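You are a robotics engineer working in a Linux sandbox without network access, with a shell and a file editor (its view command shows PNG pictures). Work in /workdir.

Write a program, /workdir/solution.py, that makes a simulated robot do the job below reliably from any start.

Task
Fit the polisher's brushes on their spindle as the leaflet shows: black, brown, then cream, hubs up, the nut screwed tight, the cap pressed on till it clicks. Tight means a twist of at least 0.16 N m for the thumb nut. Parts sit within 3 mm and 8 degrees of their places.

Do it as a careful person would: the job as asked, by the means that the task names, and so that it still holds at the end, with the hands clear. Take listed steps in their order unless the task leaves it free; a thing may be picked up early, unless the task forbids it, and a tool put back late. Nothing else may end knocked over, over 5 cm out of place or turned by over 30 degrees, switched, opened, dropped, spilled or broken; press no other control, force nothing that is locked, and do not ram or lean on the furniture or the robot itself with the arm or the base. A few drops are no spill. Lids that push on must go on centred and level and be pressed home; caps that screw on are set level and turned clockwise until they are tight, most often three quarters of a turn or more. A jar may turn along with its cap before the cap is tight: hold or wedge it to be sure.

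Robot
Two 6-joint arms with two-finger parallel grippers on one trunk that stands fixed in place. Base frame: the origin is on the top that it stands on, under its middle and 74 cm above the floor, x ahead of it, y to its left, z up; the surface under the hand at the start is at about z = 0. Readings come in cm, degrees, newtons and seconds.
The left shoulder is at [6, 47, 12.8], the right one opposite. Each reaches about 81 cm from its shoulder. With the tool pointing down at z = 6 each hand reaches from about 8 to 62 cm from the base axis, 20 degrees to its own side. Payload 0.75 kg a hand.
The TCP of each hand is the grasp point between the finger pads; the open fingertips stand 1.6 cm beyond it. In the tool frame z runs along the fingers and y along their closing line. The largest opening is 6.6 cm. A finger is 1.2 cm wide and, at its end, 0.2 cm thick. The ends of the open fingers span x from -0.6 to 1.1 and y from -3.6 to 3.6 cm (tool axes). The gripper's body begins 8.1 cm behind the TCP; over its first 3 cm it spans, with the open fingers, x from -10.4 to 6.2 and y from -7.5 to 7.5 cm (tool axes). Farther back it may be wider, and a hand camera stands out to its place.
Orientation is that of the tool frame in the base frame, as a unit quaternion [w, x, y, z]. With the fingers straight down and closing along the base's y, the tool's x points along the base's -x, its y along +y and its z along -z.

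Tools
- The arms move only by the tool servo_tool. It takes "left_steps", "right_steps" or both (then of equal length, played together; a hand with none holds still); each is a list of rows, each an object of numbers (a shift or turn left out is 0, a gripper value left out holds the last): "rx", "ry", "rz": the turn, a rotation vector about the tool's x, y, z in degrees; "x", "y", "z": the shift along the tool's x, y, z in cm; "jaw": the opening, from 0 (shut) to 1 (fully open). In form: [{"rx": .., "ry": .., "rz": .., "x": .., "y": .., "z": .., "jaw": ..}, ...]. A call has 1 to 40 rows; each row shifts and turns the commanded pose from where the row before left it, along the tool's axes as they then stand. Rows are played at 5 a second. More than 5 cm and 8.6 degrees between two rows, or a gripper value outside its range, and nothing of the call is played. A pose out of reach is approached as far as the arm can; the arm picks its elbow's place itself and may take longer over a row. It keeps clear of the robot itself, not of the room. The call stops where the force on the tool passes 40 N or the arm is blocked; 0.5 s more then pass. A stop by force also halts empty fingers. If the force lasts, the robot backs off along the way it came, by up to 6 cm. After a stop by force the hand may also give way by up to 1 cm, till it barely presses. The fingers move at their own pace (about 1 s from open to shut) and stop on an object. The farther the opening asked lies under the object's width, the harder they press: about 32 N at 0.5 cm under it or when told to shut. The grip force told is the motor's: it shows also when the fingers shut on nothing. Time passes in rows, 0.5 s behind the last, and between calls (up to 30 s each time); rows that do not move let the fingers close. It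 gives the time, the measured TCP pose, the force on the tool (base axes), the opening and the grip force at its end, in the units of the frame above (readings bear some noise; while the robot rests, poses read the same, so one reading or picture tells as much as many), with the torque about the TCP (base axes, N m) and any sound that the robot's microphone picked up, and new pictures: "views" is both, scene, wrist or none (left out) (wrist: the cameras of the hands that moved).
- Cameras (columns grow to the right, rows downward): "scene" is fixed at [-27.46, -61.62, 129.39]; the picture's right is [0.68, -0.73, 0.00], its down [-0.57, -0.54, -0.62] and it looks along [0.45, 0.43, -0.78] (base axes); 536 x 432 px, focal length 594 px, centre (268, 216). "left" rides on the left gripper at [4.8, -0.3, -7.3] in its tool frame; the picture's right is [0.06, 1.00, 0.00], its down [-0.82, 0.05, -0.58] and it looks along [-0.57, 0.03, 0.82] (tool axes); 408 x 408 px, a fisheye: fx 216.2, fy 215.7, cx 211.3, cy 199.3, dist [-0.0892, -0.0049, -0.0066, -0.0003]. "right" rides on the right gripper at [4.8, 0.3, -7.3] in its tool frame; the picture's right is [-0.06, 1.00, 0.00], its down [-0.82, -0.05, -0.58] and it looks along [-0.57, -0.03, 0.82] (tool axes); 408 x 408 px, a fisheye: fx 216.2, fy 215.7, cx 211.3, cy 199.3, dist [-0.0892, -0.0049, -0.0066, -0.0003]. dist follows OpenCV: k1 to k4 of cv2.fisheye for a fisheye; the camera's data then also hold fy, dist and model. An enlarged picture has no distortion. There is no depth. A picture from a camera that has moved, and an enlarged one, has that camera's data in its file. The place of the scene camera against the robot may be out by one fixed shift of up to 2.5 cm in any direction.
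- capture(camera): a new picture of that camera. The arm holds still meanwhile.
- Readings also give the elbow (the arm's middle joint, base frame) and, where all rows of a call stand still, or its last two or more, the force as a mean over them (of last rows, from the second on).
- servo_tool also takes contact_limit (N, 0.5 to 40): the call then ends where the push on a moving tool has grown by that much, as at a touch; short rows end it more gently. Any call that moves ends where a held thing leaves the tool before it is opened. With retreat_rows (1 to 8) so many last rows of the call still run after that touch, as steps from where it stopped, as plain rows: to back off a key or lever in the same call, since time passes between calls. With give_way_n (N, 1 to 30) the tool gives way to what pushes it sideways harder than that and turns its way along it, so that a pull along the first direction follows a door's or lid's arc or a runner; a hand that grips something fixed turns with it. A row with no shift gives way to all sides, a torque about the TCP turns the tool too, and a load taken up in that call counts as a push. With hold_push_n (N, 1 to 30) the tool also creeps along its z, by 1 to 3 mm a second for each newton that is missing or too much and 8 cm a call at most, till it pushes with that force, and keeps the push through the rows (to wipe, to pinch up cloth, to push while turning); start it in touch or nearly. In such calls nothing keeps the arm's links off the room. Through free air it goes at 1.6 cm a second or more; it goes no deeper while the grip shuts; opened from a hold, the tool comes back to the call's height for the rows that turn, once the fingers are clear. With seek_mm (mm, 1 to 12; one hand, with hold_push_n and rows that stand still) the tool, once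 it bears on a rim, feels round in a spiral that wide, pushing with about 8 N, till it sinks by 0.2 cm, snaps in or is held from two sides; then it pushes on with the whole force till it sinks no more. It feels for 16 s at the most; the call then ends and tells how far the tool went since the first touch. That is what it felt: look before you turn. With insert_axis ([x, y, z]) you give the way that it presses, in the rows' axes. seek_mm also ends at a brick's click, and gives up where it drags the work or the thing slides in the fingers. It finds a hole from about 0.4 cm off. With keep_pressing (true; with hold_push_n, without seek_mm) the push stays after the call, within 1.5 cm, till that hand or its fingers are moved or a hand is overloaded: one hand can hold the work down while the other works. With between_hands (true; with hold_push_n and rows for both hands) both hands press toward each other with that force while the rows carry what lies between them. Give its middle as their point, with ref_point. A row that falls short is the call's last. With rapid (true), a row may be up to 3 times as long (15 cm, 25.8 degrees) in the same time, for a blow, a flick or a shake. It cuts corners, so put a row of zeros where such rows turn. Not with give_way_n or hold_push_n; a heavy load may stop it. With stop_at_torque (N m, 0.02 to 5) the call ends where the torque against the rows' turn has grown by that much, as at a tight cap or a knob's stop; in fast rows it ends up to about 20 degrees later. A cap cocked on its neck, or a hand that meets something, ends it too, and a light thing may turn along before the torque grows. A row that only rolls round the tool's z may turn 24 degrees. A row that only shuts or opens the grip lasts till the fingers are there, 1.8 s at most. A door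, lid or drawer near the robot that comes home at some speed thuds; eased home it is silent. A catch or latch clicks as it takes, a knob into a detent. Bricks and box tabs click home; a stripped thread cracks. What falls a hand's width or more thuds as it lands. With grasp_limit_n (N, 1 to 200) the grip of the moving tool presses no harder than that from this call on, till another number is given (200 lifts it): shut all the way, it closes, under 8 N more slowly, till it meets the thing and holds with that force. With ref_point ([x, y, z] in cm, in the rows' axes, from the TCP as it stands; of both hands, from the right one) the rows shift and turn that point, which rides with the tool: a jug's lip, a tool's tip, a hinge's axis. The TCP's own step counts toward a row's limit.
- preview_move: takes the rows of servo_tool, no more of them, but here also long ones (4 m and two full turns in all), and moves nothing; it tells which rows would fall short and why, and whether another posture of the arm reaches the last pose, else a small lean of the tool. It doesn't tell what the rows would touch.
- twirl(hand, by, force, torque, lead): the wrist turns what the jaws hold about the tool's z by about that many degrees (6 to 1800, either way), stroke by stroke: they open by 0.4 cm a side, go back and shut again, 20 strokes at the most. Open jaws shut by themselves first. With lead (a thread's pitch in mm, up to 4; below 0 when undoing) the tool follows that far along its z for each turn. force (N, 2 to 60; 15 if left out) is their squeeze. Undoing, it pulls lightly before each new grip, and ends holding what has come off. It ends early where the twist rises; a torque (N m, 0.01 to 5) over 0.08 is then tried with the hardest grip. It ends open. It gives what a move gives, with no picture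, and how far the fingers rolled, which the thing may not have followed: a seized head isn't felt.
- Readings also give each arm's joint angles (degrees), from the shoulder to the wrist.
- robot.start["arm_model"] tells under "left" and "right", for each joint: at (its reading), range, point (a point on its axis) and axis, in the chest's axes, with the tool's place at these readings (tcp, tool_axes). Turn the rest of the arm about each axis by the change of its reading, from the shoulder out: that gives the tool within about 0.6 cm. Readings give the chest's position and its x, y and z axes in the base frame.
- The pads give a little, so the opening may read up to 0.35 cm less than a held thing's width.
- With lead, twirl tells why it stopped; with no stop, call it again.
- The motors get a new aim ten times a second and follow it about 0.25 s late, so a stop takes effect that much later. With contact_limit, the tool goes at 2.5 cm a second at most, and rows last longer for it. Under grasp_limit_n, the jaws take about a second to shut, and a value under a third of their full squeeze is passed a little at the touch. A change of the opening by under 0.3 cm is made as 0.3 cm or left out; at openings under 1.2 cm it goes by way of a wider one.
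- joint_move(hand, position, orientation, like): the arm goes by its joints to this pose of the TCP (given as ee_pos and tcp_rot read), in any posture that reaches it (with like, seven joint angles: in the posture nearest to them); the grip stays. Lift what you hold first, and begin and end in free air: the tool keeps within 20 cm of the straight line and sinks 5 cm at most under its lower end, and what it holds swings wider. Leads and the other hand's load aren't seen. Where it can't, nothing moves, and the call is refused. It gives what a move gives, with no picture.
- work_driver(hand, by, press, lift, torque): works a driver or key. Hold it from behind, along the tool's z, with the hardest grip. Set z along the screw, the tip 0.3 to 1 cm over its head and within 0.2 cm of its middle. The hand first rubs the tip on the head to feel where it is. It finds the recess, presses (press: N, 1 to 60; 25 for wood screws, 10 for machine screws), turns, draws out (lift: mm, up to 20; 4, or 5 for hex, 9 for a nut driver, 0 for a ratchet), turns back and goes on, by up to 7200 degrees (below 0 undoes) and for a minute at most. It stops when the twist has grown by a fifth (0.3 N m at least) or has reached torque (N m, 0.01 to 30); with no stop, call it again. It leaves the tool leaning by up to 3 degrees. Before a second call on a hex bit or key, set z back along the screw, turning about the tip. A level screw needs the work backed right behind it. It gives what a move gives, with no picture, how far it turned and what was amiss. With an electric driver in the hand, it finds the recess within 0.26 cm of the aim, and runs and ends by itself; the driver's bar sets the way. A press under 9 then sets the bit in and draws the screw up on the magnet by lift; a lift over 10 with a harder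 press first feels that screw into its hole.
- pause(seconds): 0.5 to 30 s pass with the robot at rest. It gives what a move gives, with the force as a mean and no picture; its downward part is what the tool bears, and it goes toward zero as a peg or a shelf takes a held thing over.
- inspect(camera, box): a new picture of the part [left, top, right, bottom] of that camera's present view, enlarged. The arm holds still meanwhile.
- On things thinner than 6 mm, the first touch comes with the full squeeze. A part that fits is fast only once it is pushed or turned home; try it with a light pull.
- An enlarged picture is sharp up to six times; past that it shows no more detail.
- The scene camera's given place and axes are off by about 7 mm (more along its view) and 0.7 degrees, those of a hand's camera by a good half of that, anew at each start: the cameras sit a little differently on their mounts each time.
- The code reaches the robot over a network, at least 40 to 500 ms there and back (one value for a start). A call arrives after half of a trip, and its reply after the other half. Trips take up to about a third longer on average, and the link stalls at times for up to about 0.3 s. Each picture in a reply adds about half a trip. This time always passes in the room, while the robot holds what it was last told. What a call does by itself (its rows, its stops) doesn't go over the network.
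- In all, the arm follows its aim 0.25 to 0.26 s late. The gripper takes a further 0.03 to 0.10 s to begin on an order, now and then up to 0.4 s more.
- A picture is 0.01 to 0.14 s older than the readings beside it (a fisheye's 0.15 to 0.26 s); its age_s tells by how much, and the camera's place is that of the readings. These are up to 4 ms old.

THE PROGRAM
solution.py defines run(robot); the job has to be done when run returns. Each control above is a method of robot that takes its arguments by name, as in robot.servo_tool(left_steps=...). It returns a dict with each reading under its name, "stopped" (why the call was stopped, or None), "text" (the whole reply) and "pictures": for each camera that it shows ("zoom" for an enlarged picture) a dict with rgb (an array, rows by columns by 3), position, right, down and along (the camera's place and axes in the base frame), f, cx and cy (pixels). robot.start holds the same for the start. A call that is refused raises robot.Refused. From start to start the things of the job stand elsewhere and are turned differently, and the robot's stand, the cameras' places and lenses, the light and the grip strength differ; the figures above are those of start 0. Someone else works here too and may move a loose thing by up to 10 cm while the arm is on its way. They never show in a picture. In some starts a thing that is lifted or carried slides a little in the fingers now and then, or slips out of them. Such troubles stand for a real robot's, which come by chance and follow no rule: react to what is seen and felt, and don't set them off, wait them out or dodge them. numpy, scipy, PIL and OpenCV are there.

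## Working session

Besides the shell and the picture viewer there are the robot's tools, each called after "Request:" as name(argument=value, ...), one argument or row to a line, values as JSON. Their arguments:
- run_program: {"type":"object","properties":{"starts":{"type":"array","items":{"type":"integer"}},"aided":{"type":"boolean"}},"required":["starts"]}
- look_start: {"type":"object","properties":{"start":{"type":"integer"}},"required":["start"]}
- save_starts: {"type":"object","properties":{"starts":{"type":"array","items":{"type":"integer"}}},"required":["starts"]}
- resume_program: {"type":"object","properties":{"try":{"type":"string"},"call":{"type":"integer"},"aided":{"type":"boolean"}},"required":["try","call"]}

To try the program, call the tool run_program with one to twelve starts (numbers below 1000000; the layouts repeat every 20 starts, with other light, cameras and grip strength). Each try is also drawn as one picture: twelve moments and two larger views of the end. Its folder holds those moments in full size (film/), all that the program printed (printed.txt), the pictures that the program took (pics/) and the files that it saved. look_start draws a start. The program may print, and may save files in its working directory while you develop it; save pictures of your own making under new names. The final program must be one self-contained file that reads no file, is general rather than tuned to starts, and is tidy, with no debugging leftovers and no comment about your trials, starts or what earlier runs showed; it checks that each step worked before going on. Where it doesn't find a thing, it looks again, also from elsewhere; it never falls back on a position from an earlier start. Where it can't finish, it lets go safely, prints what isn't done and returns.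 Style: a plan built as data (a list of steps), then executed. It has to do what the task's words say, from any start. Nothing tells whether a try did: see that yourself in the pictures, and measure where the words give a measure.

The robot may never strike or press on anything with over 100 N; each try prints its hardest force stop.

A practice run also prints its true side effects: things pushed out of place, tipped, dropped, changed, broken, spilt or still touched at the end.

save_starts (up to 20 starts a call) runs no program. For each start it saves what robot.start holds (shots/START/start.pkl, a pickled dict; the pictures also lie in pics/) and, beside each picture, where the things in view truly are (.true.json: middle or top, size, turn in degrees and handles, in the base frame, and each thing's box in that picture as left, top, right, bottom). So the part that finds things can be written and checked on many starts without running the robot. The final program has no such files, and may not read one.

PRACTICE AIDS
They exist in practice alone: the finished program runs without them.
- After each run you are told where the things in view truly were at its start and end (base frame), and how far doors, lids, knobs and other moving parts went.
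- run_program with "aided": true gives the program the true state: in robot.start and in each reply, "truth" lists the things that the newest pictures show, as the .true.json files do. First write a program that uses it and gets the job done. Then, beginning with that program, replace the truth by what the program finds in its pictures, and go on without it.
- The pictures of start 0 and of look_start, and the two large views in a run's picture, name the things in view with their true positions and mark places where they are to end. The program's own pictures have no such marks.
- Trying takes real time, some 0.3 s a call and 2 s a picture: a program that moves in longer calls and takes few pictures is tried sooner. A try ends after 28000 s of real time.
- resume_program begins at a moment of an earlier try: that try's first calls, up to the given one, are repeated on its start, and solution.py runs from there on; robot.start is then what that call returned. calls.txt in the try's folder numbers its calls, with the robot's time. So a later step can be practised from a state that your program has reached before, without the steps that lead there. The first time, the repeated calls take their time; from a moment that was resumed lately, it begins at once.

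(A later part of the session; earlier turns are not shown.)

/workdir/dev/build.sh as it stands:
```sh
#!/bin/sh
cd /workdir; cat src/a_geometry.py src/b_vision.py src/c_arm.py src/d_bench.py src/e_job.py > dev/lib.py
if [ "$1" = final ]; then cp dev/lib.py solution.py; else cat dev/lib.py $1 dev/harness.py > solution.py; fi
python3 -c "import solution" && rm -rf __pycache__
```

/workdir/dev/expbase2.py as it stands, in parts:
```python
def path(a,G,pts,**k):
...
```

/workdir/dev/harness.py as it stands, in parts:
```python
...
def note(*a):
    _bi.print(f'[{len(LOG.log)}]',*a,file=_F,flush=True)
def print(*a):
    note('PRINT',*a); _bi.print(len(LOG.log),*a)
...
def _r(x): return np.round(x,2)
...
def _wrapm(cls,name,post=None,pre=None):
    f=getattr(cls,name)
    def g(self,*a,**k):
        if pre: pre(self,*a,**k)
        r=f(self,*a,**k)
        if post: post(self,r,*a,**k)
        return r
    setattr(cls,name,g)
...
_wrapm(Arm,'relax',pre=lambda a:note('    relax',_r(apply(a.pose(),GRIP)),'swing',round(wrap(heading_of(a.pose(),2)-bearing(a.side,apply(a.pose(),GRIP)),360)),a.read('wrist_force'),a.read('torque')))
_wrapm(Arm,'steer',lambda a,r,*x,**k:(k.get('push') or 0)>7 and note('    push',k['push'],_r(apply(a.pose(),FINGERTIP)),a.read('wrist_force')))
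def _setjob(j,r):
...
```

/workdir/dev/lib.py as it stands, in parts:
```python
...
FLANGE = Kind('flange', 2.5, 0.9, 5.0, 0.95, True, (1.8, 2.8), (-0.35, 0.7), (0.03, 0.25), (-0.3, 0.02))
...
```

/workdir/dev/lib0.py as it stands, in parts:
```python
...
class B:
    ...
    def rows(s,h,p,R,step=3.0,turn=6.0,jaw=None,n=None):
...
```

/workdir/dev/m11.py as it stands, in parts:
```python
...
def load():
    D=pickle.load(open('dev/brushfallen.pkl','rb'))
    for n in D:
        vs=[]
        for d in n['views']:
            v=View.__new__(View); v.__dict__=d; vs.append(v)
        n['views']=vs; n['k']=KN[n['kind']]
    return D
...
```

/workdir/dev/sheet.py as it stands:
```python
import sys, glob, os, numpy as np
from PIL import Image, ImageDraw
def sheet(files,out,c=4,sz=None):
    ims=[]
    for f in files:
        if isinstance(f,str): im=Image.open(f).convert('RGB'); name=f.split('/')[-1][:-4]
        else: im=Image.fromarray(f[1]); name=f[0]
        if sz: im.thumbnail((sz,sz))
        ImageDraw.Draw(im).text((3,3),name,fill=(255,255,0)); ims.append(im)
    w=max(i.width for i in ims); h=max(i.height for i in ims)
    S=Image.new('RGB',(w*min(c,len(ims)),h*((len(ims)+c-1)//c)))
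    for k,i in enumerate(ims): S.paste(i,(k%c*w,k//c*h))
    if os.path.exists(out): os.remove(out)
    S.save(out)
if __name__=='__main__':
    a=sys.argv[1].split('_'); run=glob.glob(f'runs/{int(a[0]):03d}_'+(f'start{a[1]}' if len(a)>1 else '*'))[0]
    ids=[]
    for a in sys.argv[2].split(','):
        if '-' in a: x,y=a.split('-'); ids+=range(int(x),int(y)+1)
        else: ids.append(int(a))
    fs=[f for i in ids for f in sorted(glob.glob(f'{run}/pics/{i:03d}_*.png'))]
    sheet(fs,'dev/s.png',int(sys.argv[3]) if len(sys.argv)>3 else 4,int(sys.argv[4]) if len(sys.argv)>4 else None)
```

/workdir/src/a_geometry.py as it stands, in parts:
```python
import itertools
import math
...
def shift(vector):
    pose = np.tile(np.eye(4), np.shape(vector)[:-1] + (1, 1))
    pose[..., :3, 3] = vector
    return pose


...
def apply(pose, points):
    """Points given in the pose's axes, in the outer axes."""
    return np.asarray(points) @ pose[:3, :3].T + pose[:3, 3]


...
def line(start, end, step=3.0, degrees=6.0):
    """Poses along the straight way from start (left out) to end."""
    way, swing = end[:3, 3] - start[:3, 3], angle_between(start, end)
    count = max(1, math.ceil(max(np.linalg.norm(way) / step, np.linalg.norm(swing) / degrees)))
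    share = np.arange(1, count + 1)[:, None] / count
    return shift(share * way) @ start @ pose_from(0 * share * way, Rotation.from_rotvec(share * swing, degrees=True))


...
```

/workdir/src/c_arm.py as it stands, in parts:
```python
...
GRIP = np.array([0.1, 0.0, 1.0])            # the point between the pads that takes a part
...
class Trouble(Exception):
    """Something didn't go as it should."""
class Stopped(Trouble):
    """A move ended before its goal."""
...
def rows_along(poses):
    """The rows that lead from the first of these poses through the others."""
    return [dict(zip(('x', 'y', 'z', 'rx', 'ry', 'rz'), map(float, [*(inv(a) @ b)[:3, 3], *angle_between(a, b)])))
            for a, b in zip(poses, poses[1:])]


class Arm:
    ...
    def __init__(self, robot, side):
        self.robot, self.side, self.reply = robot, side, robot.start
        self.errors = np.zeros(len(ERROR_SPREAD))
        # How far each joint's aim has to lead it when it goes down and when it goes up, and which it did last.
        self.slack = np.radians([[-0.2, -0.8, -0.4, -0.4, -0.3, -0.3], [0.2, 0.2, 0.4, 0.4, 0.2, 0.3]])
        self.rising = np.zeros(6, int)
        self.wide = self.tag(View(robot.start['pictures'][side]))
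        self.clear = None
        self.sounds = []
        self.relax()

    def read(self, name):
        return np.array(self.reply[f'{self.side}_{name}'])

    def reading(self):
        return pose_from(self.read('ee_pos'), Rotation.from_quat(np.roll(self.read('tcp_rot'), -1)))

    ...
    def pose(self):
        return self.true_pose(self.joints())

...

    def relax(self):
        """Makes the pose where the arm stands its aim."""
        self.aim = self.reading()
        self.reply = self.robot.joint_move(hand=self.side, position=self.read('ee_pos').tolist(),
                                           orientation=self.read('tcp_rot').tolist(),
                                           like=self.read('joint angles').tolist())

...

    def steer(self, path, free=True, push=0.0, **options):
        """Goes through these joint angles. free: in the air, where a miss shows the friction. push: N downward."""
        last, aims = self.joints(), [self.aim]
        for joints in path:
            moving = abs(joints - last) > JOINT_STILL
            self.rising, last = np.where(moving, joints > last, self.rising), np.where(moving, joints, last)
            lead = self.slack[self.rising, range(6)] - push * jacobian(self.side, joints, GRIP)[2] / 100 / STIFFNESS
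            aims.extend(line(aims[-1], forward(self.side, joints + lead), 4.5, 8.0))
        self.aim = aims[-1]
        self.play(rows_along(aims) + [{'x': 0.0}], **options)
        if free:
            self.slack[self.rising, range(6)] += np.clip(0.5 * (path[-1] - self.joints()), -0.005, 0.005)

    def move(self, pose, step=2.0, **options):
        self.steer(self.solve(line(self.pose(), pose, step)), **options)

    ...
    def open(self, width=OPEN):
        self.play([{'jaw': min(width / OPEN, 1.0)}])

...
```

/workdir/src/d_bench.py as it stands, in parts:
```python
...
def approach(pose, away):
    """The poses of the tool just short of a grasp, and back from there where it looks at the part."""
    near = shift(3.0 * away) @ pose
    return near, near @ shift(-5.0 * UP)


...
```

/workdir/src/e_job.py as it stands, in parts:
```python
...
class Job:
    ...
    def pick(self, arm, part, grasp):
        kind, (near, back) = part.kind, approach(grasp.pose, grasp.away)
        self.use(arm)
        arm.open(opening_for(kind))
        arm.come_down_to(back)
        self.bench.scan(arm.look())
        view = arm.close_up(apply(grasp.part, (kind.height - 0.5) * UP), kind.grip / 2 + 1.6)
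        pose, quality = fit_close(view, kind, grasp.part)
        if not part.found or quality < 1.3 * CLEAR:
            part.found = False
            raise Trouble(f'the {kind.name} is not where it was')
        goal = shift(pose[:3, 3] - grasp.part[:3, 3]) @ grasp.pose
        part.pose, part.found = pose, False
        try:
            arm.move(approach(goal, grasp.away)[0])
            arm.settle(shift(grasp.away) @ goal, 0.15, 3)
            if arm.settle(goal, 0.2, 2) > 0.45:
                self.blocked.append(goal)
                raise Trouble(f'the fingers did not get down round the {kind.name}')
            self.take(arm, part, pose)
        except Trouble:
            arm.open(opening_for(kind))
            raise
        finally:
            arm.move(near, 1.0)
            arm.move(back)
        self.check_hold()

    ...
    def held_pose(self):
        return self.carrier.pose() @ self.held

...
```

```bash
cd /workdir && python3 - <<'E'
p='src/c_arm.py'; s=open(p).read()
i=s.index("    def relax(self):"); j=s.index("    def steer(")
s=s[:i]+'''    def take_over(self):
        """Makes the pose where the arm stands its aim, whatever that was before."""
        self.aim = self.reading()
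        with contextlib.suppress(self.robot.Refused):
            self.reply = self.robot.joint_move(hand=self.side, position=self.read('ee_pos').tolist(),
                                               orientation=self.read('tcp_rot').tolist(),
                                               like=self.read('joint angles').tolist())

    def play(self, rows, **options):
        for first in range(0, len(rows), 40):
            self.reply = self.robot.servo_tool(**{f'{self.side}_steps': rows[first:first + 40]}, **options)
            self.sounds.append(str(self.reply.get('heard')))
            stopped = self.reply['stopped'] or ('a pose is out of reach' if 'out of reach' in self.reply['text'] else '')
            if 'force' in stopped or 'torque' in stopped:
                self.aim = self.reading()
            elif stopped:
                self.take_over()
            if stopped:
                raise Stopped(stopped)

    def relax(self):
        """Takes the strain off the arm by aiming where it stands."""
        aim, self.aim = self.aim, self.reading()
        self.play(rows_along([aim, *line(aim, self.aim)]))

'''+s[j:]
s=s.replace('''        self.sounds = []
        self.relax()''','''        self.sounds = []
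        self.take_over()''')
open(p,'w').write(s)
p='src/a_geometry.py'; s=open(p).read()
s=s.replace("import itertools","import contextlib\nimport itertools",1)
open(p,'w').write(s)
p='src/e_job.py'; s=open(p).read()
s=s.replace('''        try:
            arm.move(approach(goal, grasp.away)[0])''','''        self.blocked.append(goal)
        try:
            arm.move(approach(goal, grasp.away)[0])''')
s=s.replace('''                self.blocked.append(goal)
                raise Trouble(f'the fingers did not get down round the {kind.name}')
''','''                raise Trouble(f'the fingers did not get down round the {kind.name}')
            self.blocked.pop()
''')
open(p,'w').write(s)
p='dev/harness.py'; s=open(p).read()
s=s.replace("_wrapm(Arm,'steer'","_wrapm(Arm,'take_over',pre=lambda a:note('    relax',_r(apply(a.pose(),GRIP))))\n_wrapm(Arm,'steer'")
open(p,'w').write(s)
E
cat > dev/x_slip.py <<'E'

# ---- dev experiment: let parts go near the spindle's tip, as a slip would
XS = dict(rng=None, done=set())
_fetch = Job.fetch
def _fetch_and_slip(job, part):
    _fetch(job, part)
    if XS['rng'] is None: XS['rng'] = np.random.default_rng(int(abs(job.robot.start['left_wrist_force'][0] * 1000 + job.robot.start['right_ee_pos'][0] * 100)) + XSEED)
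    rng, arm = XS['rng'], job.main
    if part in XS['done']: return
    XS['done'].add(part)
    if rng.random() > XP: return
    r, a = rng.choice([0.3, 1.0, 2.0, 4.0]) * rng.uniform(.7, 1.3), rng.uniform(0, 6.3)
    arm.move(shift((r * math.cos(a), r * math.sin(a), rng.uniform(-1, 5))) @ arm.pose())
    note('SLIP', part.kind.name, _r(job.held_pose()[:3, 3] - job.bench.spindle[:3, 3]))
    arm.open(); LOG.pause(seconds=2.0); T = LOG.capture(camera='scene').get('truth') or []
    sp = job.bench.spindle[:3, 3]
    note('   AFTERDROP', [(t['name'], _r(np.array(t['centre']) - sp), t['tilt']) for t in T if part.kind.name.split()[-1] in t['name'] and (part.kind is FLANGE) == ('flange' in t['name'])])
    raise Trouble('simulated slip')
Job.fetch = _fetch_and_slip
XSEED, XP = 0, 0.4
E
sh dev/build.sh dev/x_slip.py
```

```text
(no output)
```

Request:
run_program(
  starts=[0,4,6,7,10,13,16,18],
  aided=true,
)

```text
start 0: the program ran to its end; ended at 1063 s after 593 calls; force stops 0; side effects: none; picture: runs/028_start0/film.png
truly, at the start (base frame, cm): brush flange middle [15.5, 7.2, 0.5], turned 165.0 degrees; wheel brush middle [54.2, 12.6, 1.8], turned -71.0 degrees; spacer ring middle [43.5, 22.8, 0.6], turned 107.0 degrees; wheel brush middle [41.7, -16.9, 1.8], turned -144.0 degrees; spacer ring middle [54.2, -2.3, 0.6], turned 39.0 degrees; wheel brush middle [39.8, 37.0, 1.8], turned -168.0 degrees; brush flange middle [44.8, -29.4, 0.5], turned 19.0 degrees; ball bearing middle [16.0, -2.0, 0.5], turned 19.0 degrees; thumb nut middle [25.8, 21.1, 0.7], turned -137.0 degrees; end cap middle [29.6, 1.4, 0.8], turned 84.0 degrees
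truly, at the end (base frame, cm): brush flange middle [35.8, 1.0, 3.5], turned -150.0 degrees; wheel brush middle [79.9, 56.2, 5.1], turned 40.0 degrees; spacer ring middle [43.5, 22.8, 0.6], turned 107.0 degrees; wheel brush middle [45.7, 53.5, 1.8], turned -66.0 degrees; spacer ring middle [54.2, -2.3, 0.6], turned 39.0 degrees; wheel brush middle [39.8, 37.3, 1.8], turned -167.0 degrees; brush flange middle [44.8, -29.4, 0.5], turned 19.0 degrees; ball bearing middle [16.0, -2.0, 0.5], turned 19.0 degrees; thumb nut middle [25.8, 21.1, 0.7], turned -137.0 degrees; end cap middle [25.5, 11.8, 0.8], turned 22.0 degrees
152 Mishap: simulated slip.
258 Mishap: no hand can get at the black brush.
272 Mishap: no hand can get at the black brush.
397 Mishap: the black brush was not found.
532 Mishap: the black brush was not found.
548 Mishap: no hand can get at the black brush.
576 Mishap: no hand can get at the black brush.
590 Mishap: no hand can get at the black brush.
590 Not done: fit the black brush; fit the lower spacer; fit the brown brush; fit the upper spacer; fit the cream brush; fit the upper flange; fit the bearing; press the bearing home; set the thumb nut on; screw the thumb nut tight; set the cap on; press the cap till it clicks.
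cpu 139 calls 593

start 4: the program ran to its end; ended at 3985 s after 1866 calls; force stops 0; side effects: none; picture: runs/028_start4/film.png
truly, at the start (base frame, cm): brush flange middle [20.3, 7.3, 0.5], turned -36.0 degrees; wheel brush middle [50.8, 25.4, 1.8], turned 107.0 degrees; spacer ring middle [39.0, 28.6, 0.6], turned 103.0 degrees; wheel brush middle [41.4, -7.3, 1.8], turned 119.0 degrees; spacer ring middle [29.7, 3.0, 0.6], turned 134.0 degrees; wheel brush middle [49.2, 47.5, 1.8], turned 73.0 degrees; brush flange middle [38.8, -20.5, 0.5], turned 117.0 degrees; ball bearing middle [12.6, 24.4, 0.5], turned -163.0 degrees; thumb nut middle [47.7, 9.2, 0.7], turned 49.0 degrees; end cap middle [33.8, 26.2, 0.8], turned 35.0 degrees
truly, at the end (base frame, cm): wheel brush middle [30.8, 16.0, 5.7], turned 90.0 degrees; wheel brush middle [30.8, 16.0, 10.5], turned -91.0 degrees; spacer ring middle [70.5, 9.7, 0.6], turned 58.0 degrees; wheel brush middle [49.3, 47.4, 1.8], turned 73.0 degrees; brush flange middle [38.8, -20.5, 0.5], turned 117.0 degrees; ball bearing middle [12.6, 24.4, 0.5], turned -163.0 degrees; thumb nut middle [47.8, 9.1, 0.7], turned 48.0 degrees; end cap middle [33.8, 26.2, 0.8], turned 35.0 degrees
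67 Mishap: simulated slip.
183 Mishap: simulated slip.
319 Mishap: simulated slip.
760 Mishap: simulated slip.
1036 Mishap: the spacer was not found.
1142 Mishap: the spacer was not found.
1324 Mishap: the spacer was not found.
1438 Mishap: the spacer was not found.
1544 Mishap: the spacer was not found.
1650 Mishap: the spacer was not found.
1756 Mishap: the spacer was not found.
1862 Mishap: the spacer was not found.
1862 Not done: fit the upper spacer; fit the cream brush; fit the upper flange; fit the bearing; press the bearing home; set the thumb nut on; screw the thumb nut tight; set the cap on; press the cap till it clicks.
cpu 386 calls 1866

start 6: the program ran to its end; ended at 2090 s after 1090 calls; force stops 0; side effects: none; picture: runs/028_start6/film.png
truly, at the start (base frame, cm): brush flange middle [17.5, 20.5, 0.5], turned 147.0 degrees; wheel brush middle [41.7, 25.0, 1.8], turned -22.0 degrees; spacer ring middle [3.5, 19.4, 0.6], turned -124.0 degrees; wheel brush middle [50.5, 9.4, 1.8], turned -70.0 degrees; spacer ring middle [32.7, -1.5, 0.6], turned 53.0 degrees; wheel brush middle [27.4, 45.7, 1.8], turned -163.0 degrees; brush flange middle [29.6, 21.3, 0.5], turned 62.0 degrees; ball bearing middle [22.1, -23.4, 0.5], turned 57.0 degrees; thumb nut middle [20.2, -8.9, 0.7], turned -129.0 degrees; end cap middle [14.2, 32.8, 0.8], turned -112.0 degrees
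truly, at the end (base frame, cm): brush flange middle [17.5, 20.5, 0.5], turned 147.0 degrees; wheel brush middle [30.8, 11.0, 5.7], turned -28.0 degrees; spacer ring middle [30.8, 11.0, 12.9], turned -91.0 degrees; wheel brush middle [30.8, 11.0, 10.5], turned -30.0 degrees; wheel brush middle [35.9, 1.9, 1.8], turned -132.0 degrees; ball bearing middle [22.1, -23.4, 0.5], turned 57.0 degrees; thumb nut middle [20.2, -8.9, 0.7], turned -129.0 degrees; end cap middle [14.2, 32.8, 0.8], turned -112.0 degrees
62 Mishap: stopped in row 6 (left hand): the held thing left the tool; the commanded pose is now the measured one.
385 Mishap: simulated slip.
499 Mishap: simulated slip.
719 Mishap: no hand can get at the cream brush.
749 Mishap: no hand can get at the cream brush.
769 Mishap: no hand can get at the cream brush.
986 Mishap: the cream brush was not found.
1006 Mishap: no hand can get at the cream brush.
1026 Mishap: no hand can get at the cream brush.
1087 Mishap: no hand can get at the cream brush.
1087 Not done: fit the cream brush; fit the upper flange; fit the bearing; press the bearing home; set the thumb nut on; screw the thumb nut tight; set the cap on; press the cap till it clicks.
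cpu 253 calls 1090

start 7: the program ran to its end; ended at 606 s after 436 calls; force stops 0; side effects: none; picture: runs/028_start7/film.png
truly, at the start (base frame, cm): brush flange middle [23.7, 9.6, 0.5], turned -81.0 degrees; wheel brush middle [42.0, 29.0, 1.8], turned -38.0 degrees; spacer ring middle [17.4, 27.3, 0.6], turned -111.0 degrees; wheel brush middle [50.5, 0.5, 1.8], turned 17.0 degrees; spacer ring middle [30.3, -21.4, 0.6], turned -38.0 degrees; wheel brush middle [37.4, 49.6, 1.8], turned -58.0 degrees; brush flange middle [11.1, 1.1, 0.5], turned -78.0 degrees; ball bearing middle [36.2, -16.5, 0.5], turned -47.0 degrees; thumb nut middle [16.5, 18.1, 0.7], turned 41.0 degrees; end cap middle [47.1, 9.8, 0.8], turned 52.0 degrees
truly, at the end (base frame, cm): wheel brush middle [35.8, 11.0, 5.7], turned -90.0 degrees; wheel brush middle [35.8, 11.0, 10.5], turned 30.0 degrees; spacer ring middle [58.9, -17.5, 1.5], turned -20.0 degrees; wheel brush middle [37.4, 49.6, 1.8], turned -58.0 degrees; brush flange middle [11.1, 1.1, 0.5], turned -78.0 degrees; ball bearing middle [36.2, -16.5, 0.5], turned -47.0 degrees; thumb nut middle [16.5, 18.1, 0.7], turned 41.0 degrees; end cap middle [47.1, 9.8, 0.8], turned 52.0 degrees
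135 Mishap: simulated slip.
275 Mishap: simulated slip.
313 Mishap: no hand can get at the spacer.
333 Mishap: no hand can get at the spacer.
353 Mishap: no hand can get at the spacer.
373 Mishap: no hand can get at the spacer.
393 Mishap: no hand can get at the spacer.
413 Mishap: no hand can get at the spacer.
433 Mishap: no hand can get at the spacer.
433 Not done: fit the upper spacer; fit the cream brush; fit the upper flange; fit the bearing; press the bearing home; set the thumb nut on; screw the thumb nut tight; set the cap on; press the cap till it clicks.
cpu 39 calls 436

start 10: the program ran to its end; ended at 1628 s after 1073 calls; force stops 0; side effects: none; picture: runs/028_start10/film.png
truly, at the start (base frame, cm): brush flange middle [28.0, 6.4, 0.5], turned -177.0 degrees; wheel brush middle [49.3, -1.8, 1.8], turned 114.0 degrees; spacer ring middle [45.3, 10.8, 0.6], turned -92.0 degrees; wheel brush middle [42.4, -25.3, 1.8], turned 163.0 degrees; spacer ring middle [8.1, -25.6, 0.6], turned 7.0 degrees; wheel brush middle [38.6, 31.5, 1.8], turned -71.0 degrees; brush flange middle [47.4, -37.5, 0.5], turned 144.0 degrees; ball bearing middle [22.5, -20.6, 0.5], turned 125.0 degrees; thumb nut middle [15.0, 10.7, 0.7], turned -113.0 degrees; end cap middle [13.6, -23.5, 0.8], turned 110.0 degrees
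truly, at the end (base frame, cm): wheel brush middle [30.8, -9.0, 5.7], turned 88.0 degrees; wheel brush middle [30.8, -9.0, 10.5], turned 148.0 degrees; wheel brush middle [30.8, -9.0, 15.3], turned -149.0 degrees; brush flange middle [30.8, -9.0, 17.5], turned -151.0 degrees; ball bearing middle [30.8, -9.0, 18.4], turned 130.0 degrees; thumb nut middle [30.8, -9.0, 19.7], turned -142.0 degrees; end cap middle [30.8, -9.0, 21.6], turned 81.0 degrees
65 Mishap: simulated slip.
148 Mishap: simulated slip.
314 Mishap: the brown brush is not in the fingers.
392 Mishap: simulated slip.
431 Mishap: stopped in row 20 (left hand): the held thing left the tool; the commanded pose is now the measured one.
471 Mishap: stopped in row 9 (right hand): the held thing left the tool; the commanded pose is now the measured one.
928 Mishap: simulated slip.
1069 All steps are done.
cpu 63 calls 1073

start 13: the program ran to its end; ended at 427 s after 268 calls; force stops 0; side effects: none; picture: runs/028_start13/film.png
truly, at the start (base frame, cm): brush flange middle [42.6, -0.2, 0.5], turned -53.0 degrees; wheel brush middle [43.2, 16.4, 1.8], turned -74.0 degrees; spacer ring middle [30.3, 37.1, 0.6], turned -7.0 degrees; wheel brush middle [36.0, -27.8, 1.8], turned -83.0 degrees; spacer ring middle [22.2, -5.1, 0.6], turned 3.0 degrees; wheel brush middle [47.9, 36.6, 1.8], turned -21.0 degrees; brush flange middle [29.6, -9.8, 0.5], turned -53.0 degrees; ball bearing middle [14.9, -12.1, 0.5], turned -126.0 degrees; thumb nut middle [7.7, -5.1, 0.7], turned -103.0 degrees; end cap middle [28.3, -2.2, 0.8], turned 177.0 degrees; leaflet middle [63.8, -29.9, 13.3], turned -83.0 degrees
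truly, at the end (base frame, cm): brush flange middle [30.8, 6.0, 3.5], turned -28.0 degrees; wheel brush middle [43.0, 6.3, 1.8], turned -101.0 degrees; spacer ring middle [30.3, 37.1, 0.6], turned -7.0 degrees; wheel brush middle [36.0, -27.8, 1.8], turned -83.0 degrees; spacer ring middle [22.2, -5.1, 0.6], turned 3.0 degrees; wheel brush middle [47.9, 36.6, 1.8], turned -21.0 degrees; brush flange middle [29.6, -9.8, 0.5], turned -53.0 degrees; ball bearing middle [14.9, -12.1, 0.5], turned -126.0 degrees; thumb nut middle [7.7, -5.1, 0.7], turned -103.0 degrees; end cap middle [14.5, 8.1, 0.8], turned 168.0 degrees
124 Mishap: simulated slip.
145 Mishap: no hand can get at the black brush.
165 Mishap: no hand can get at the black brush.
185 Mishap: no hand can get at the black brush.
205 Mishap: no hand can get at the black brush.
225 Mishap: no hand can get at the black brush.
245 Mishap: no hand can get at the black brush.
265 Mishap: no hand can get at the black brush.
265 Not done: fit the black brush; fit the lower spacer; fit the brown brush; fit the upper spacer; fit the cream brush; fit the upper flange; fit the bearing; press the bearing home; set the thumb nut on; screw the thumb nut tight; set the cap on; press the cap till it clicks.
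cpu 63 calls 268

start 16: the program ran to its end; ended at 1173 s after 757 calls; force stops 1, the hardest at 41 N; side effects: none; picture: runs/028_start16/film.png
truly, at the start (base frame, cm): brush flange middle [15.5, -2.3, 0.5], turned -147.0 degrees; wheel brush middle [40.5, 9.8, 1.8], turned 52.0 degrees; spacer ring middle [32.9, 31.1, 0.6], turned -67.0 degrees; wheel brush middle [44.8, -32.4, 1.8], turned 131.0 degrees; spacer ring middle [39.5, -18.4, 0.6], turned -159.0 degrees; wheel brush middle [45.3, 26.4, 1.8], turned 125.0 degrees; brush flange middle [43.8, -49.5, 0.5], turned 36.0 degrees; ball bearing middle [28.1, -14.5, 0.5], turned 164.0 degrees; thumb nut middle [43.4, -8.5, 0.7], turned -74.0 degrees; end cap middle [34.3, -19.4, 0.8], turned 30.0 degrees
truly, at the end (base frame, cm): wheel brush middle [35.8, -9.0, 5.7], turned 32.0 degrees; wheel brush middle [35.8, -9.0, 10.5], turned 151.0 degrees; wheel brush middle [35.8, -9.0, 15.3], turned 94.0 degrees; brush flange middle [35.8, -9.0, 17.5], turned 92.0 degrees; ball bearing middle [35.8, -9.0, 18.4], turned -169.0 degrees; thumb nut middle [35.8, -9.0, 19.7], turned -147.0 degrees; end cap middle [35.8, -9.0, 21.6], turned 68.0 degrees
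355 Mishap: stopped in row 5 (right hand): the held thing left the tool; the commanded pose is now the measured one.
390 Mishap: stopped in row 5 (right hand): the held thing left the tool; the commanded pose is now the measured one.
440 Mishap: stopped in row 4 (right hand): the held thing left the tool; the commanded pose is now the measured one.
753 All steps are done.
cpu 30 calls 757

start 18: the program ran to its end; ended at 624 s after 399 calls; force stops 4, the hardest at 45 N; side effects: none; picture: runs/028_start18/film.png
truly, at the start (base frame, cm): brush flange middle [13.4, 4.9, 0.5], turned -68.0 degrees; wheel brush middle [45.9, 7.4, 1.8], turned 24.0 degrees; spacer ring middle [17.3, 12.8, 0.6], turned 73.0 degrees; wheel brush middle [58.4, -6.5, 1.8], turned 4.0 degrees; spacer ring middle [37.8, -11.5, 0.6], turned 164.0 degrees; wheel brush middle [61.8, 13.7, 1.8], turned 30.0 degrees; brush flange middle [29.8, -19.8, 0.5], turned 92.0 degrees; ball bearing middle [34.2, 9.3, 0.5], turned 7.0 degrees; thumb nut middle [26.0, 23.6, 0.7], turned 66.0 degrees; end cap middle [27.3, 4.1, 0.8], turned 120.0 degrees; leaflet middle [61.6, -36.2, 13.3], turned -100.0 degrees
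truly, at the end (base frame, cm): brush flange middle [35.8, 1.0, 4.4], turned -30.0 degrees; wheel brush middle [45.9, 7.4, 1.8], turned 24.0 degrees; spacer ring middle [17.3, 12.8, 0.6], turned 73.0 degrees; wheel brush middle [58.4, -6.5, 1.8], turned 4.0 degrees; spacer ring middle [27.8, 14.1, 0.6], turned 145.0 degrees; wheel brush middle [61.8, 13.7, 1.8], turned 30.0 degrees; brush flange middle [35.8, 1.0, 3.5], turned 90.0 degrees; ball bearing middle [35.7, 19.8, 0.5], turned 43.0 degrees; thumb nut middle [26.0, 23.6, 0.7], turned 66.0 degrees; end cap middle [41.9, 30.1, 0.8], turned 163.0 degrees; leaflet middle [61.6, -36.2, 13.3], turned -100.0 degrees
137 Mishap: simulated slip.
347 Mishap: the flange is not in its place.
357 Mishap: the flange is not in the fingers.
370 Mishap: stopped in row 1 (left hand): the force on the tool passed its limit at 45 N (the readings are from after the stop); the commanded pose is now the measured one.
371 Mishap: stopped in row 6 (left hand): the force on the tool passed its limit at 43 N (the readings are from after the stop); the commanded pose is now the measured one.
375 Mishap: stopped in row 9 (left hand): the held thing left the tool; the commanded pose is now the measured one.
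385 Mishap: stopped in row 1 (left hand): the force on the tool passed its limit at 41 N (the readings are from after the stop); the commanded pose is now the measured one.
395 Mishap: stopped in row 1 (left hand): the force on the tool passed its limit at 41 N (the readings are from after the stop); the commanded pose is now the measured one.
395 Not done: fit the lower flange; fit the black brush; fit the lower spacer; fit the brown brush; fit the upper spacer; fit the cream brush; fit the upper flange; fit the bearing; press the bearing home; set the thumb nut on; screw the thumb nut tight; set the cap on; press the cap till it clicks.
cpu 44 calls 399
```

```bash
cd /workdir && for s in 0 4 6 7 10 13 16 18; do echo "== $s"; grep -E 'SLIP|AFTERDROP|spindle \[' runs/028_start$s/notes.txt | cut -c1-230 | sed 's/array//g; s/\[(\[.*//' ; done
```

```text
== 0
[46] spindle [36.41  1.47  0.  ] 0.8 left 54.8 
[147] SLIP black brush [-0.46  0.   23.64]
[150]    AFTERDROP [('wheel brush', [61.3, 42.5, 5.2], -144.0, 90)]
[152]    AFTERDROP [('wheel brush', ([43.49, 54.73,  5.1 ]), 90), ('wheel brush', ([ 9.29, 52.03,  1.8 ]), 0), ('wheel brush', ([ 3.39, 35.83,  1.8 ]), 0)]
== 4
[46] spindle [31.53 15.86  0.  ] 0.7 left 40.3 
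[62] SLIP flange [-0.44  1.23 27.1 ]
[65]    AFTERDROP []
[67]    AFTERDROP [('brush flange', ([-3.53, 11.34,  0.5 ]), 0), ('brush flange', ([  7.27, -36.36,   0.5 ]), 0)]
[178] SLIP spacer [ 0.43 -0.16 25.48]
[181]    AFTERDROP [('spacer ring', [70.5, 9.7, 0.6], 58.0, 180)]
[183]    AFTERDROP [('spacer ring', ([ 7.47, 12.74,  0.6 ]), 0), ('spacer ring', ([38.97, -6.16,  0.6 ]), 180)]
[314] SLIP spacer [ 3.13 -2.9  23.5 ]
[317]    AFTERDROP [('spacer ring', [47.3, 12.1, 1.3], 22.0, 148), ('spacer ring', [70.5, 9.7, 0.6], 58.0, 180)]
[319]    AFTERDROP [('spacer ring', ([15.77, -3.76,  1.3 ]), 148), ('spacer ring', ([38.97, -6.16,  0.6 ]), 180)]
[755] SLIP brown brush [ 0.08  0.27 25.79]
[758]    AFTERDROP [('spacer ring', [30.8, 16.0, 8.1], 35.0, 180), ('spacer ring', [70.5, 9.7, 0.6], 58.0, 180)]
[760]    AFTERDROP [('wheel brush', ([-0.73,  0.14,  5.7 ]), 0), ('wheel brush', ([15.67, 44.64,  1.8 ]), 0), ('wheel brush', ([17.77, 31.54,  1.8 ]), 0)]
== 6
[46] spindle [31.01 10.81  0.  ] 0.3 left 44.0 
[61]    AFTERDROP []
[380] SLIP brown brush [-3.23 -3.26 26.02]
[383]    AFTERDROP []
[385]    AFTERDROP [('wheel brush', ([-0.21,  0.19,  5.7 ]), 0), ('wheel brush', ([-19.91, -16.01,   1.8 ]), 0), ('wheel brush', ([-3.61, 34.89,  1.8 ]), 0)]
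[494] SLIP cream brush [ 0.83 -1.65 22.61]
[497]    AFTERDROP [('wheel brush', [35.9, 1.9, 1.8], -132.0, 180)]
[499]    AFTERDROP [('wheel brush', ([-0.21,  0.19,  5.7 ]), 0), ('wheel brush', ([-0.21,  0.19, 10.5 ]), 0), ('wheel brush', ([ 4.89, -8.91,  1.8 ]), 180)]
== 7
[46] spindle [35.31 10.87  0.  ] 0.0 left 46.5 
[130] SLIP spacer [ 1.43  3.71 25.73]
[133]    AFTERDROP []
[135]    AFTERDROP [('spacer ring', ([ 8.49, 13.13,  0.6 ]), 0), ('spacer ring', ([ -5.01, -32.27,   0.6 ]), 0)]
[270] SLIP spacer [ 1.21 -1.33 24.59]
[273]    AFTERDROP [('spacer ring', [59.2, -17.6, 1.5], -20.0, 90)]
[275]    AFTERDROP [('spacer ring', ([0.49, 0.13, 8.1 ]), 0), ('spacer ring', ([ 23.59, -28.37,   1.5 ]), 90)]
== 10
[45] spindle [31.07 -8.82  0.  ] -0.5 right 45.7 
[60] SLIP flange [-0.38 -0.13 26.07]
[63]    AFTERDROP []
[65]    AFTERDROP [('brush flange', ([-21.27,  -5.88,   0.5 ]), 0), ('brush flange', ([ 16.33, -28.68,   0.5 ]), 0)]
[143] SLIP black brush [-0.02  0.05 28.04]
[146]    AFTERDROP []
[148]    AFTERDROP [('wheel brush', ([-4.87, 19.62,  1.8 ]), 0), ('wheel brush', ([ 11.33, -16.48,   1.8 ]), 0), ('wheel brush', ([ 7.53, 40.32,  1.8 ]), 0)]
[387] SLIP spacer [ 2.09  0.51 24.94]
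[390]    AFTERDROP [('spacer ring', [62.4, 3.3, 0.6], -56.0, 180)]
[392]    AFTERDROP [('spacer ring', ([-0.27, -0.18,  8.1 ]), 0), ('spacer ring', ([31.33, 12.12,  0.6 ]), 180)]
[430]    AFTERDROP [('spacer ring', [13.5, 2.9, 0.6], -129.0, 180)]
[470]    AFTERDROP []
[923] SLIP cap [ 0.26  3.94 28.06]
[926]    AFTERDROP [('end cap', [31.1, -5.0, 16.7], 94.0, 0)]
[928]    AFTERDROP [('end cap', ([ 0.03,  3.82, 16.7 ]), 0)]
== 13
[46] spindle [30.26  5.69  0.  ] 0.0 left 47.9 
[119] SLIP black brush [ 5.   -0.3  28.25]
[122]    AFTERDROP [('wheel brush', [43.0, 6.3, 1.8], -101.0, 180)]
[124]    AFTERDROP [('wheel brush', ([12.74,  0.61,  1.8 ]), 180), ('wheel brush', ([  5.74, -33.49,   1.8 ]), 0), ('wheel brush', ([17.64, 30.91,  1.8 ]), 0)]
== 16
[45] spindle [35.2  -8.96  0.  ] -0.1 right 48.0 
[354]    AFTERDROP []
[389]    AFTERDROP []
[439]    AFTERDROP []
== 18
[46] spindle [36.04  0.79  0.  ] 0.4 left 55.1 
[134] SLIP flange [ 0.25 -0.09 24.2 ]
[137]    AFTERDROP [('brush flange', ([-22.64,   4.11,   0.5 ]), 0), ('brush flange', ([-0.24,  0.11, 18.3 ]), 8)]
[331]    AFTERDROP []
[374]    AFTERDROP []
```

```bash
cd /workdir && grep -A70 'SLIP' runs/028_start18/notes.txt | grep -v settle | cut -c1-210 | sed 's/array//g; s/np.float64//g' | head -64
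```

```text
[134] SLIP flange [ 0.25 -0.09 24.2 ]
[137]    AFTERDROP [('brush flange', ([-22.64,   4.11,   0.5 ]), 0), ('brush flange', ([-0.24,  0.11, 18.3 ]), 8)]
[137] PRINT Mishap: simulated slip.
[149]   strangers 3 [(([4.86, 3.98]), (1.6), ['flange'])]
[159]   fallen flange [4.86 3.98 0.  ] 1.6 3 -> [3.53 3.55 1.84] tilt 110.2 head 52 q 0.22 ([13.4, 4.9, 0.5], -68.0, 0)
[159] tour left 7 ['flange']
[174]   strangers 10 []
[174] tour right 7 ['flange']
[190]   strangers 17 [(([ 55.71, -23.2 ]), 6.0, ['flange']), (([ 70.39, -18.35]), (1.5), ['flange'])]
[200]   fallen flange [ 55.71 -23.2    0.  ] 6.0 3 -> [ 54.39 -30.19   2.2 ] tilt 94.5 head 159 q 0.22 ([35.8, 0.9, 18.3], 109.0, 8)
[207]   fallen flange [ 70.39 -18.35   0.  ] 1.46 2 -> [ 68.77 -16.79   2.5 ] tilt 90.0 head 90 q 0.12 ([35.8, 0.9, 18.3], 109.0, 8)
[218]   fallen flange [36.04  0.79  0.35] 6.5 3 -> [34.32  7.52  2.58] tilt 101.9 head 90 q 0.33 ([35.8, 0.9, 18.3], 109.0, 8)
[228]   fallen flange [46.16  7.25  2.25] 5.2 3 -> [49.87  5.69  2.7 ] tilt 0.0 head 0 q 0.23 ([35.8, 0.9, 18.3], 109.0, 8)
[235]   fallen flange [58.9  -6.55  2.25] 5.2 2 -> [61.44 -9.28  2.7 ] tilt 0.0 head 0 q 0.22 ([35.8, 0.9, 18.3], 109.0, 8)
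[245]   fallen flange [62.19 13.71  2.25] 5.2 3 -> [59.78 18.33  2.7 ] tilt 0.0 head 0 q 0.19 ([35.8, 0.9, 18.3], 109.0, 8)
[245] tour left 7 ['flange']
[260]   strangers 24 [(([ 55.71, -23.2 ]), 6.0, ['flange']), (([ 70.39, -18.35]), (1.5), ['flange'])]
[260] tour right 7 ['flange']
[277]   strangers 31 [(([ 55.69, -23.28]), 6.0, ['flange']), (([ 70.39, -18.35]), (1.5), ['flange'])]
[278] pick flange left [13.53  4.62  0.  ] lean 30 slant 30 swing -16
[284]   close flange [13.53  4.62  0.  ] -> [13.56  4.58  0.  ] tilt 0.0 q 0.66 ([13.4, 4.9, 0.5], -68.0, 0)
[290]   take 4.88 33.4 in tool [0.07 0.   0.95] [1.3 0.  5.6]
[295]   held flange d [-0.01  0.01 -0.02] at [36.26  1.   23.04] tilt 1.6 yaw 3.3 q 0.72 ([36.1, 1.2, 23.4], -28.0, 1)
[299]   sink 21.5 0.0 [0. 0.] True [-0.09  0.05 21.1 ] [ 4.4 -6.   0.4]
[299]   sink 21.1 0 [0 0] True [-0.09  0.05 21.1 ] [ 4.4 -6.   0.4]
[300]   held flange d [ 0.01 -0.02  0.01] at [36.04  0.87 21.11] tilt 0.3 yaw 58.3 q 0.69 ([35.8, 1.1, 21.5], -31.0, 0)
[304]   sink 17.35 0 [0 0] False [ 0.15  0.06 18.78] [ 2.3 -2.8 12.3]
[307]   sink 17.35 3 [0 0] False [ 0.12  0.07 18.78] [-0.6 -0.1 12.7]
[310]   sink 17.35 -3 [0 0] False [ 0.11  0.06 18.76] [-2.5  4.8  9.2]
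[313]   sink 17.35 7 [0 0] False [ 0.13  0.08 18.79] [ 3.5 -4.8 15.1]
[316]   sink 17.35 -7 [0 0] False [ 0.11  0.01 18.75] [ 2.6 -4.  16.4]
[319]   sink 17.35 11 [0 0] False [ 0.08  0.12 18.78] [ 1.7 -2.8 14. ]
[322]   sink 17.35 -11 [0 0] False [ 0.06  0.06 18.77] [-3.1  4.2  8.4]
[325]   sink 17.35 15 [0 0] False [ 0.04  0.16 18.78] [ 3.5 -4.5 16.3]
[328]   sink 17.35 -15 [0 0] False [ 0.07  0.07 18.72] [ 1.7 -4.  16.3]
[329]    ! servo_tool None thud 
[331]    AFTERDROP []
[335]   sink 17.35 20 [0 0] False [ 0.03  0.02 17.86] [ 1.2 -1.5 14.8]
[339]   sink 17.35 -20 [0 0] False [ 0.02 -0.07 17.69] [-5.2  6.1 11.3]
[342]   sink 17.35 25 [0 0] True [ 0.03  0.05 17.35] [-0.9  0.6 10.8]
[343]     relax [36.1   0.83 12.35] swing 24 [-4.8  5.6 13.6] [ 0.35  0.05 -0.08]
[347]   height flange 3.0 -> 3.8 q 0.53 ([35.8, 1.0, 4.4], -30.0, 0)
[347] PRINT Mishap: the flange is not in its place.
[351]   height flange 3.0 -> 3.63 q 0.63 ([35.8, 1.0, 4.4], -30.0, 0)
[357] PRINT Mishap: the flange is not in the fingers.
[357]     relax [36.74 -0.21  8.14] swing 0 [-1.9  4.9 33.6] [ 0.06  0.51 -0.05]
[364]   height flange 3.0 -> 3.66 q 0.62 ([35.8, 1.0, 4.4], -30.0, 0)
[370]    ! servo_tool stopped in row 1 (left hand): the force on the tool passed its limit at 45 N (the readings are from after the stop); the commanded pose is now the measured one None 
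[370] PRINT Mishap: stopped in row 1 (left hand): the force on the tool passed its limit at 45 N (the readings are from after the stop); the commanded pose is now the measured one.
[371]    ! servo_tool stopped in row 6 (left hand): the force on the tool passed its limit at 43 N (the readings are from after the stop); the commanded pose is now the measured one None 
[371] PRINT Mishap: stopped in row 6 (left hand): the force on the tool passed its limit at 43 N (the readings are from after the stop); the commanded pose is now the measured one.
[372]    ! servo_tool stopped in row 9 (left hand): the held thing left the tool; the commanded pose is now the measured one None 
[374]    AFTERDROP []
[374]     relax [36.47  0.41 27.58]
[375] PRINT Mishap: stopped in row 9 (left hand): the held thing left the tool; the commanded pose is now the measured one.
[379]   height flange 3.0 -> 3.72 q 0.61 ([35.8, 1.0, 4.4], -30.0, 0)
[385]    ! servo_tool stopped in row 1 (left hand): the force on the tool passed its limit at 41 N (the readings are from after the stop); the commanded pose is now the measured one None 
[385] PRINT Mishap: stopped in row 1 (left hand): the force on the tool passed its limit at 41 N (the readings are from after the stop); the commanded pose is now the measured one.
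[389]   height flange 3.0 -> 3.5 q 0.6 ([35.8, 1.0, 4.4], -30.0, 0)
[395]    ! servo_tool stopped in row 1 (left hand): the force on the tool passed its limit at 41 N (the readings are from after the stop); the commanded pose is now the measured one None 
[395] PRINT Mishap: stopped in row 1 (left hand): the force on the tool passed its limit at 41 N (the readings are from after the stop); the commanded pose is now the measured one.
[395] PRINT Not done: fit the lower flange; fit the black brush; fit the lower spacer; fit the brown brush; fit the upper spacer; fit the cream brush; fit the upper flange; fit the bearing; press the bearing ho
```

```bash
cd /workdir && grep -A28 'SLIP spacer \[ 0.43' runs/028_start4/notes.txt | grep -v settle | cut -c1-250 | sed 's/array//g; s/np.float64//g'; grep -A12 'SLIP spacer \[ 1.21' runs/028_start7/notes.txt | cut -c1-250 | sed 's/array//g; s/np.float64//g'; grep -A22 'SLIP' runs/028_start0/notes.txt | grep -E 'fallen|strangers' | cut -c1-220 | sed 's/array//g; s/np.float64//g'; python3 - <<'E'
import sys; sys.path.insert(0,'dev')
from sheet import sheet
import numpy as np, glob
from PIL import Image
ims=[(s,np.array(Image.open(sorted(glob.glob(f'runs/028_start{s}/film/*'))[-1]).convert('RGB'))) for s in ('4','7','0')]
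sheet(ims,'dev/s.png',3,560)
E
python3 - <<'E'
import pickle
st,log,N=pickle.load(open('/workdir/runs/028_start7/log.pkl','rb'))
print([ (j['range']) for j in st['arm_model']['left']['joints']] if 'joints' in st['arm_model']['left'] else st['arm_model']['left'])
E
```

```text
[178] SLIP spacer [ 0.43 -0.16 25.48]
[179]    ! servo_tool None thud 
[181]    AFTERDROP [('spacer ring', [70.5, 9.7, 0.6], 58.0, 180)]
[183]    AFTERDROP [('spacer ring', ([ 7.47, 12.74,  0.6 ]), 0), ('spacer ring', ([38.97, -6.16,  0.6 ]), 180)]
[183] PRINT Mishap: simulated slip.
[195]   strangers 3 []
[195] tour left 7 ['spacer']
[210]   strangers 10 []
[210] tour right 7 ['spacer']
[226]   strangers 17 []
[237]   fallen spacer [31.53 15.86  6.15] 5.25 3 -> [33.02 13.33  7.65] tilt 90.0 head 30 q 0.35 ([39.0, 28.6, 0.6], 103.0, 0)
[247]   fallen spacer [31.53 15.86  0.35] 6.5 3 -> [35.54 20.2   1.85] tilt 90.0 head 0 q 0.25 ([39.0, 28.6, 0.6], 103.0, 0)
[254]   fallen spacer [42.12 -7.33  2.25] 5.2 2 -> [42.42 -7.54  2.85] tilt 0.0 head 0 q 0.31 ([70.5, 9.7, 0.6], 58.0, 180)
[264]   fallen spacer [49.86 47.49  2.25] 5.2 3 -> [50.85 50.89  3.67] tilt 102.6 head 167 q 0.36 ([39.0, 28.6, 0.6], 103.0, 0)
[264] tour left 7 ['spacer']
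[279]   strangers 24 []
[279] tour right 7 ['spacer']
[296]   strangers 31 []
[297] pick spacer left [39.62 28.47  0.  ] lean 30 slant 30 swing -32
[303]   close spacer [39.62 28.47  0.  ] -> [39.73 28.56  0.07] tilt 0.0 q 0.73 ([39.0, 28.6, 0.6], 103.0, 0)
[309]   take 2.86 23.3 in tool [ 0.19 -0.    0.97] [1.1 0.1 2.4]
[314] SLIP spacer [ 3.13 -2.9  23.5 ]
[315]    ! servo_tool None thud 
[317]    AFTERDROP [('spacer ring', [47.3, 12.1, 1.3], 22.0, 148), ('spacer ring', [70.5, 9.7, 0.6], 58.0, 180)]
[319]    AFTERDROP [('spacer ring', ([15.77, -3.76,  1.3 ]), 148), ('spacer ring', ([38.97, -6.16,  0.6 ]), 180)]
[319] PRINT Mishap: simulated slip.
[331]   strangers 3 [(([48.23, 12.5 ]), (2.3), ['spacer', 'spacer'])]
[270] SLIP spacer [ 1.21 -1.33 24.59]
[271]    ! servo_tool None thud 
[273]    AFTERDROP [('spacer ring', [59.2, -17.6, 1.5], -20.0, 90)]
[275]    AFTERDROP [('spacer ring', ([0.49, 0.13, 8.1 ]), 0), ('spacer ring', ([ 23.59, -28.37,   1.5 ]), 90)]
[275] PRINT Mishap: simulated slip.
[287]   strangers 3 []
[287] tour left 7 ['spacer']
[302]   strangers 10 [(([ 57.91, -17.52]), (1.8), ['spacer'])]
[313]   fallen spacer [ 57.91 -17.52   0.  ] 1.8 3 -> [ 58.32 -17.6    1.75] tilt 90.0 head 71 q 0.52 ([58.9, -17.5, 1.5], -20.0, 90)
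[313] PRINT Mishap: no hand can get at the spacer.
[323]   strangers 3 [(([ 58.01, -17.52]), (1.7), ['spacer'])]
[333]   fallen spacer [ 58.01 -17.52   0.  ] 1.75 3 -> [ 58.37 -17.6    1.63] tilt 90.0 head 71 q 0.6 ([58.9, -17.5, 1.5], -20.0, 90)
[333] PRINT Mishap: no hand can get at the spacer.
[164]   strangers 3 []
[179]   strangers 10 []
[195]   strangers 17 []
[206]   fallen black brush [36.41  1.47  3.9 ] 2.5 3 -> [33.39  3.53  9.15] tilt 90.0 head 0 q 0.2 ([39.8, 37.3, 1.8], -167.0, 0)
[216]   fallen black brush [36.41  1.47  0.35] 6.5 3 -> [36.31  6.62  5.08] tilt 81.8 head -94 q 0.2 ([39.8, 37.3, 1.8], -167.0, 0)
[226]   fallen black brush [46.   54.    2.25] 5.2 3 -> [44.9  54.    4.05] tilt 0.0 head 0 q 0.22 ([45.7, 53.5, 1.8], -66.0, 0)
[236]   fallen black brush [40.12 37.42  2.25] 5.2 3 -> [39.76 38.21  3.14] tilt 7.0 head 30 q 0.24 ([39.8, 37.3, 1.8], -167.0, 0)
[251]   strangers 24 [(([79.58, 57.71]), (3.2), ['black brush'])]
[258]   fallen black brush [79.58 57.71  0.  ] 3.23 2 -> [79.91 57.12  5.22] tilt 89.0 head -49 q 0.47 ([79.9, 56.2, 5.1], 40.0, 90)
[265]   strangers 2 [(([79.45, 57.6 ]), (3.3), ['black brush'])]
[272]   fallen black brush [79.45 57.6   0.  ] 3.33 2 -> [80.01 57.17  5.22] tilt 89.2 head -50 q 0.48 ([79.9, 56.2, 5.1], 40.0, 90)
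[279]   strangers 2 [(([79.58, 57.64]), (3.3), ['black brush'])]
{'at': [49.11, 5.28, 0.0, 54.29, -0.02, 121.11, 48.98], 'range': [[-175.0, 175.0], [-104.0, 70.0], [0.0, 0.0], [2.0, 178.0], [-175.0, 175.0], [-105.0, 126.0], [-175.0, 175.0]], 'point': [[6.0, 47.0, -4.8], [6.0, 47.0, 0.0], [6.0, 47.0, 0.0], [11.69, 40.43, 29.33], [22.98, 27.39, 39.46], [28.62, 20.87, 44.52], [28.54, 20.97, 34.05]], 'axis': [[0.0, 0.0, -1.0], [0.756, 0.6546, 0.0], [0.0, 0.0, 0.0], [0.756, 0.6546, 0.0], [-0.5644, 0.6519, -0.5065], [0.7559, 0.6547, 0.0003], [0.0075, -0.0091, 0.9999]], 'slides': [False, False, False, False, False, False, False], 'tcp': [28.48, 21.06, 24.55], 'tool_axes': [[-1.0, 0.0013, 0.0067], [0.0014, 1.0, 0.0091], [-0.0067, 0.0091, -0.9999]]}
```

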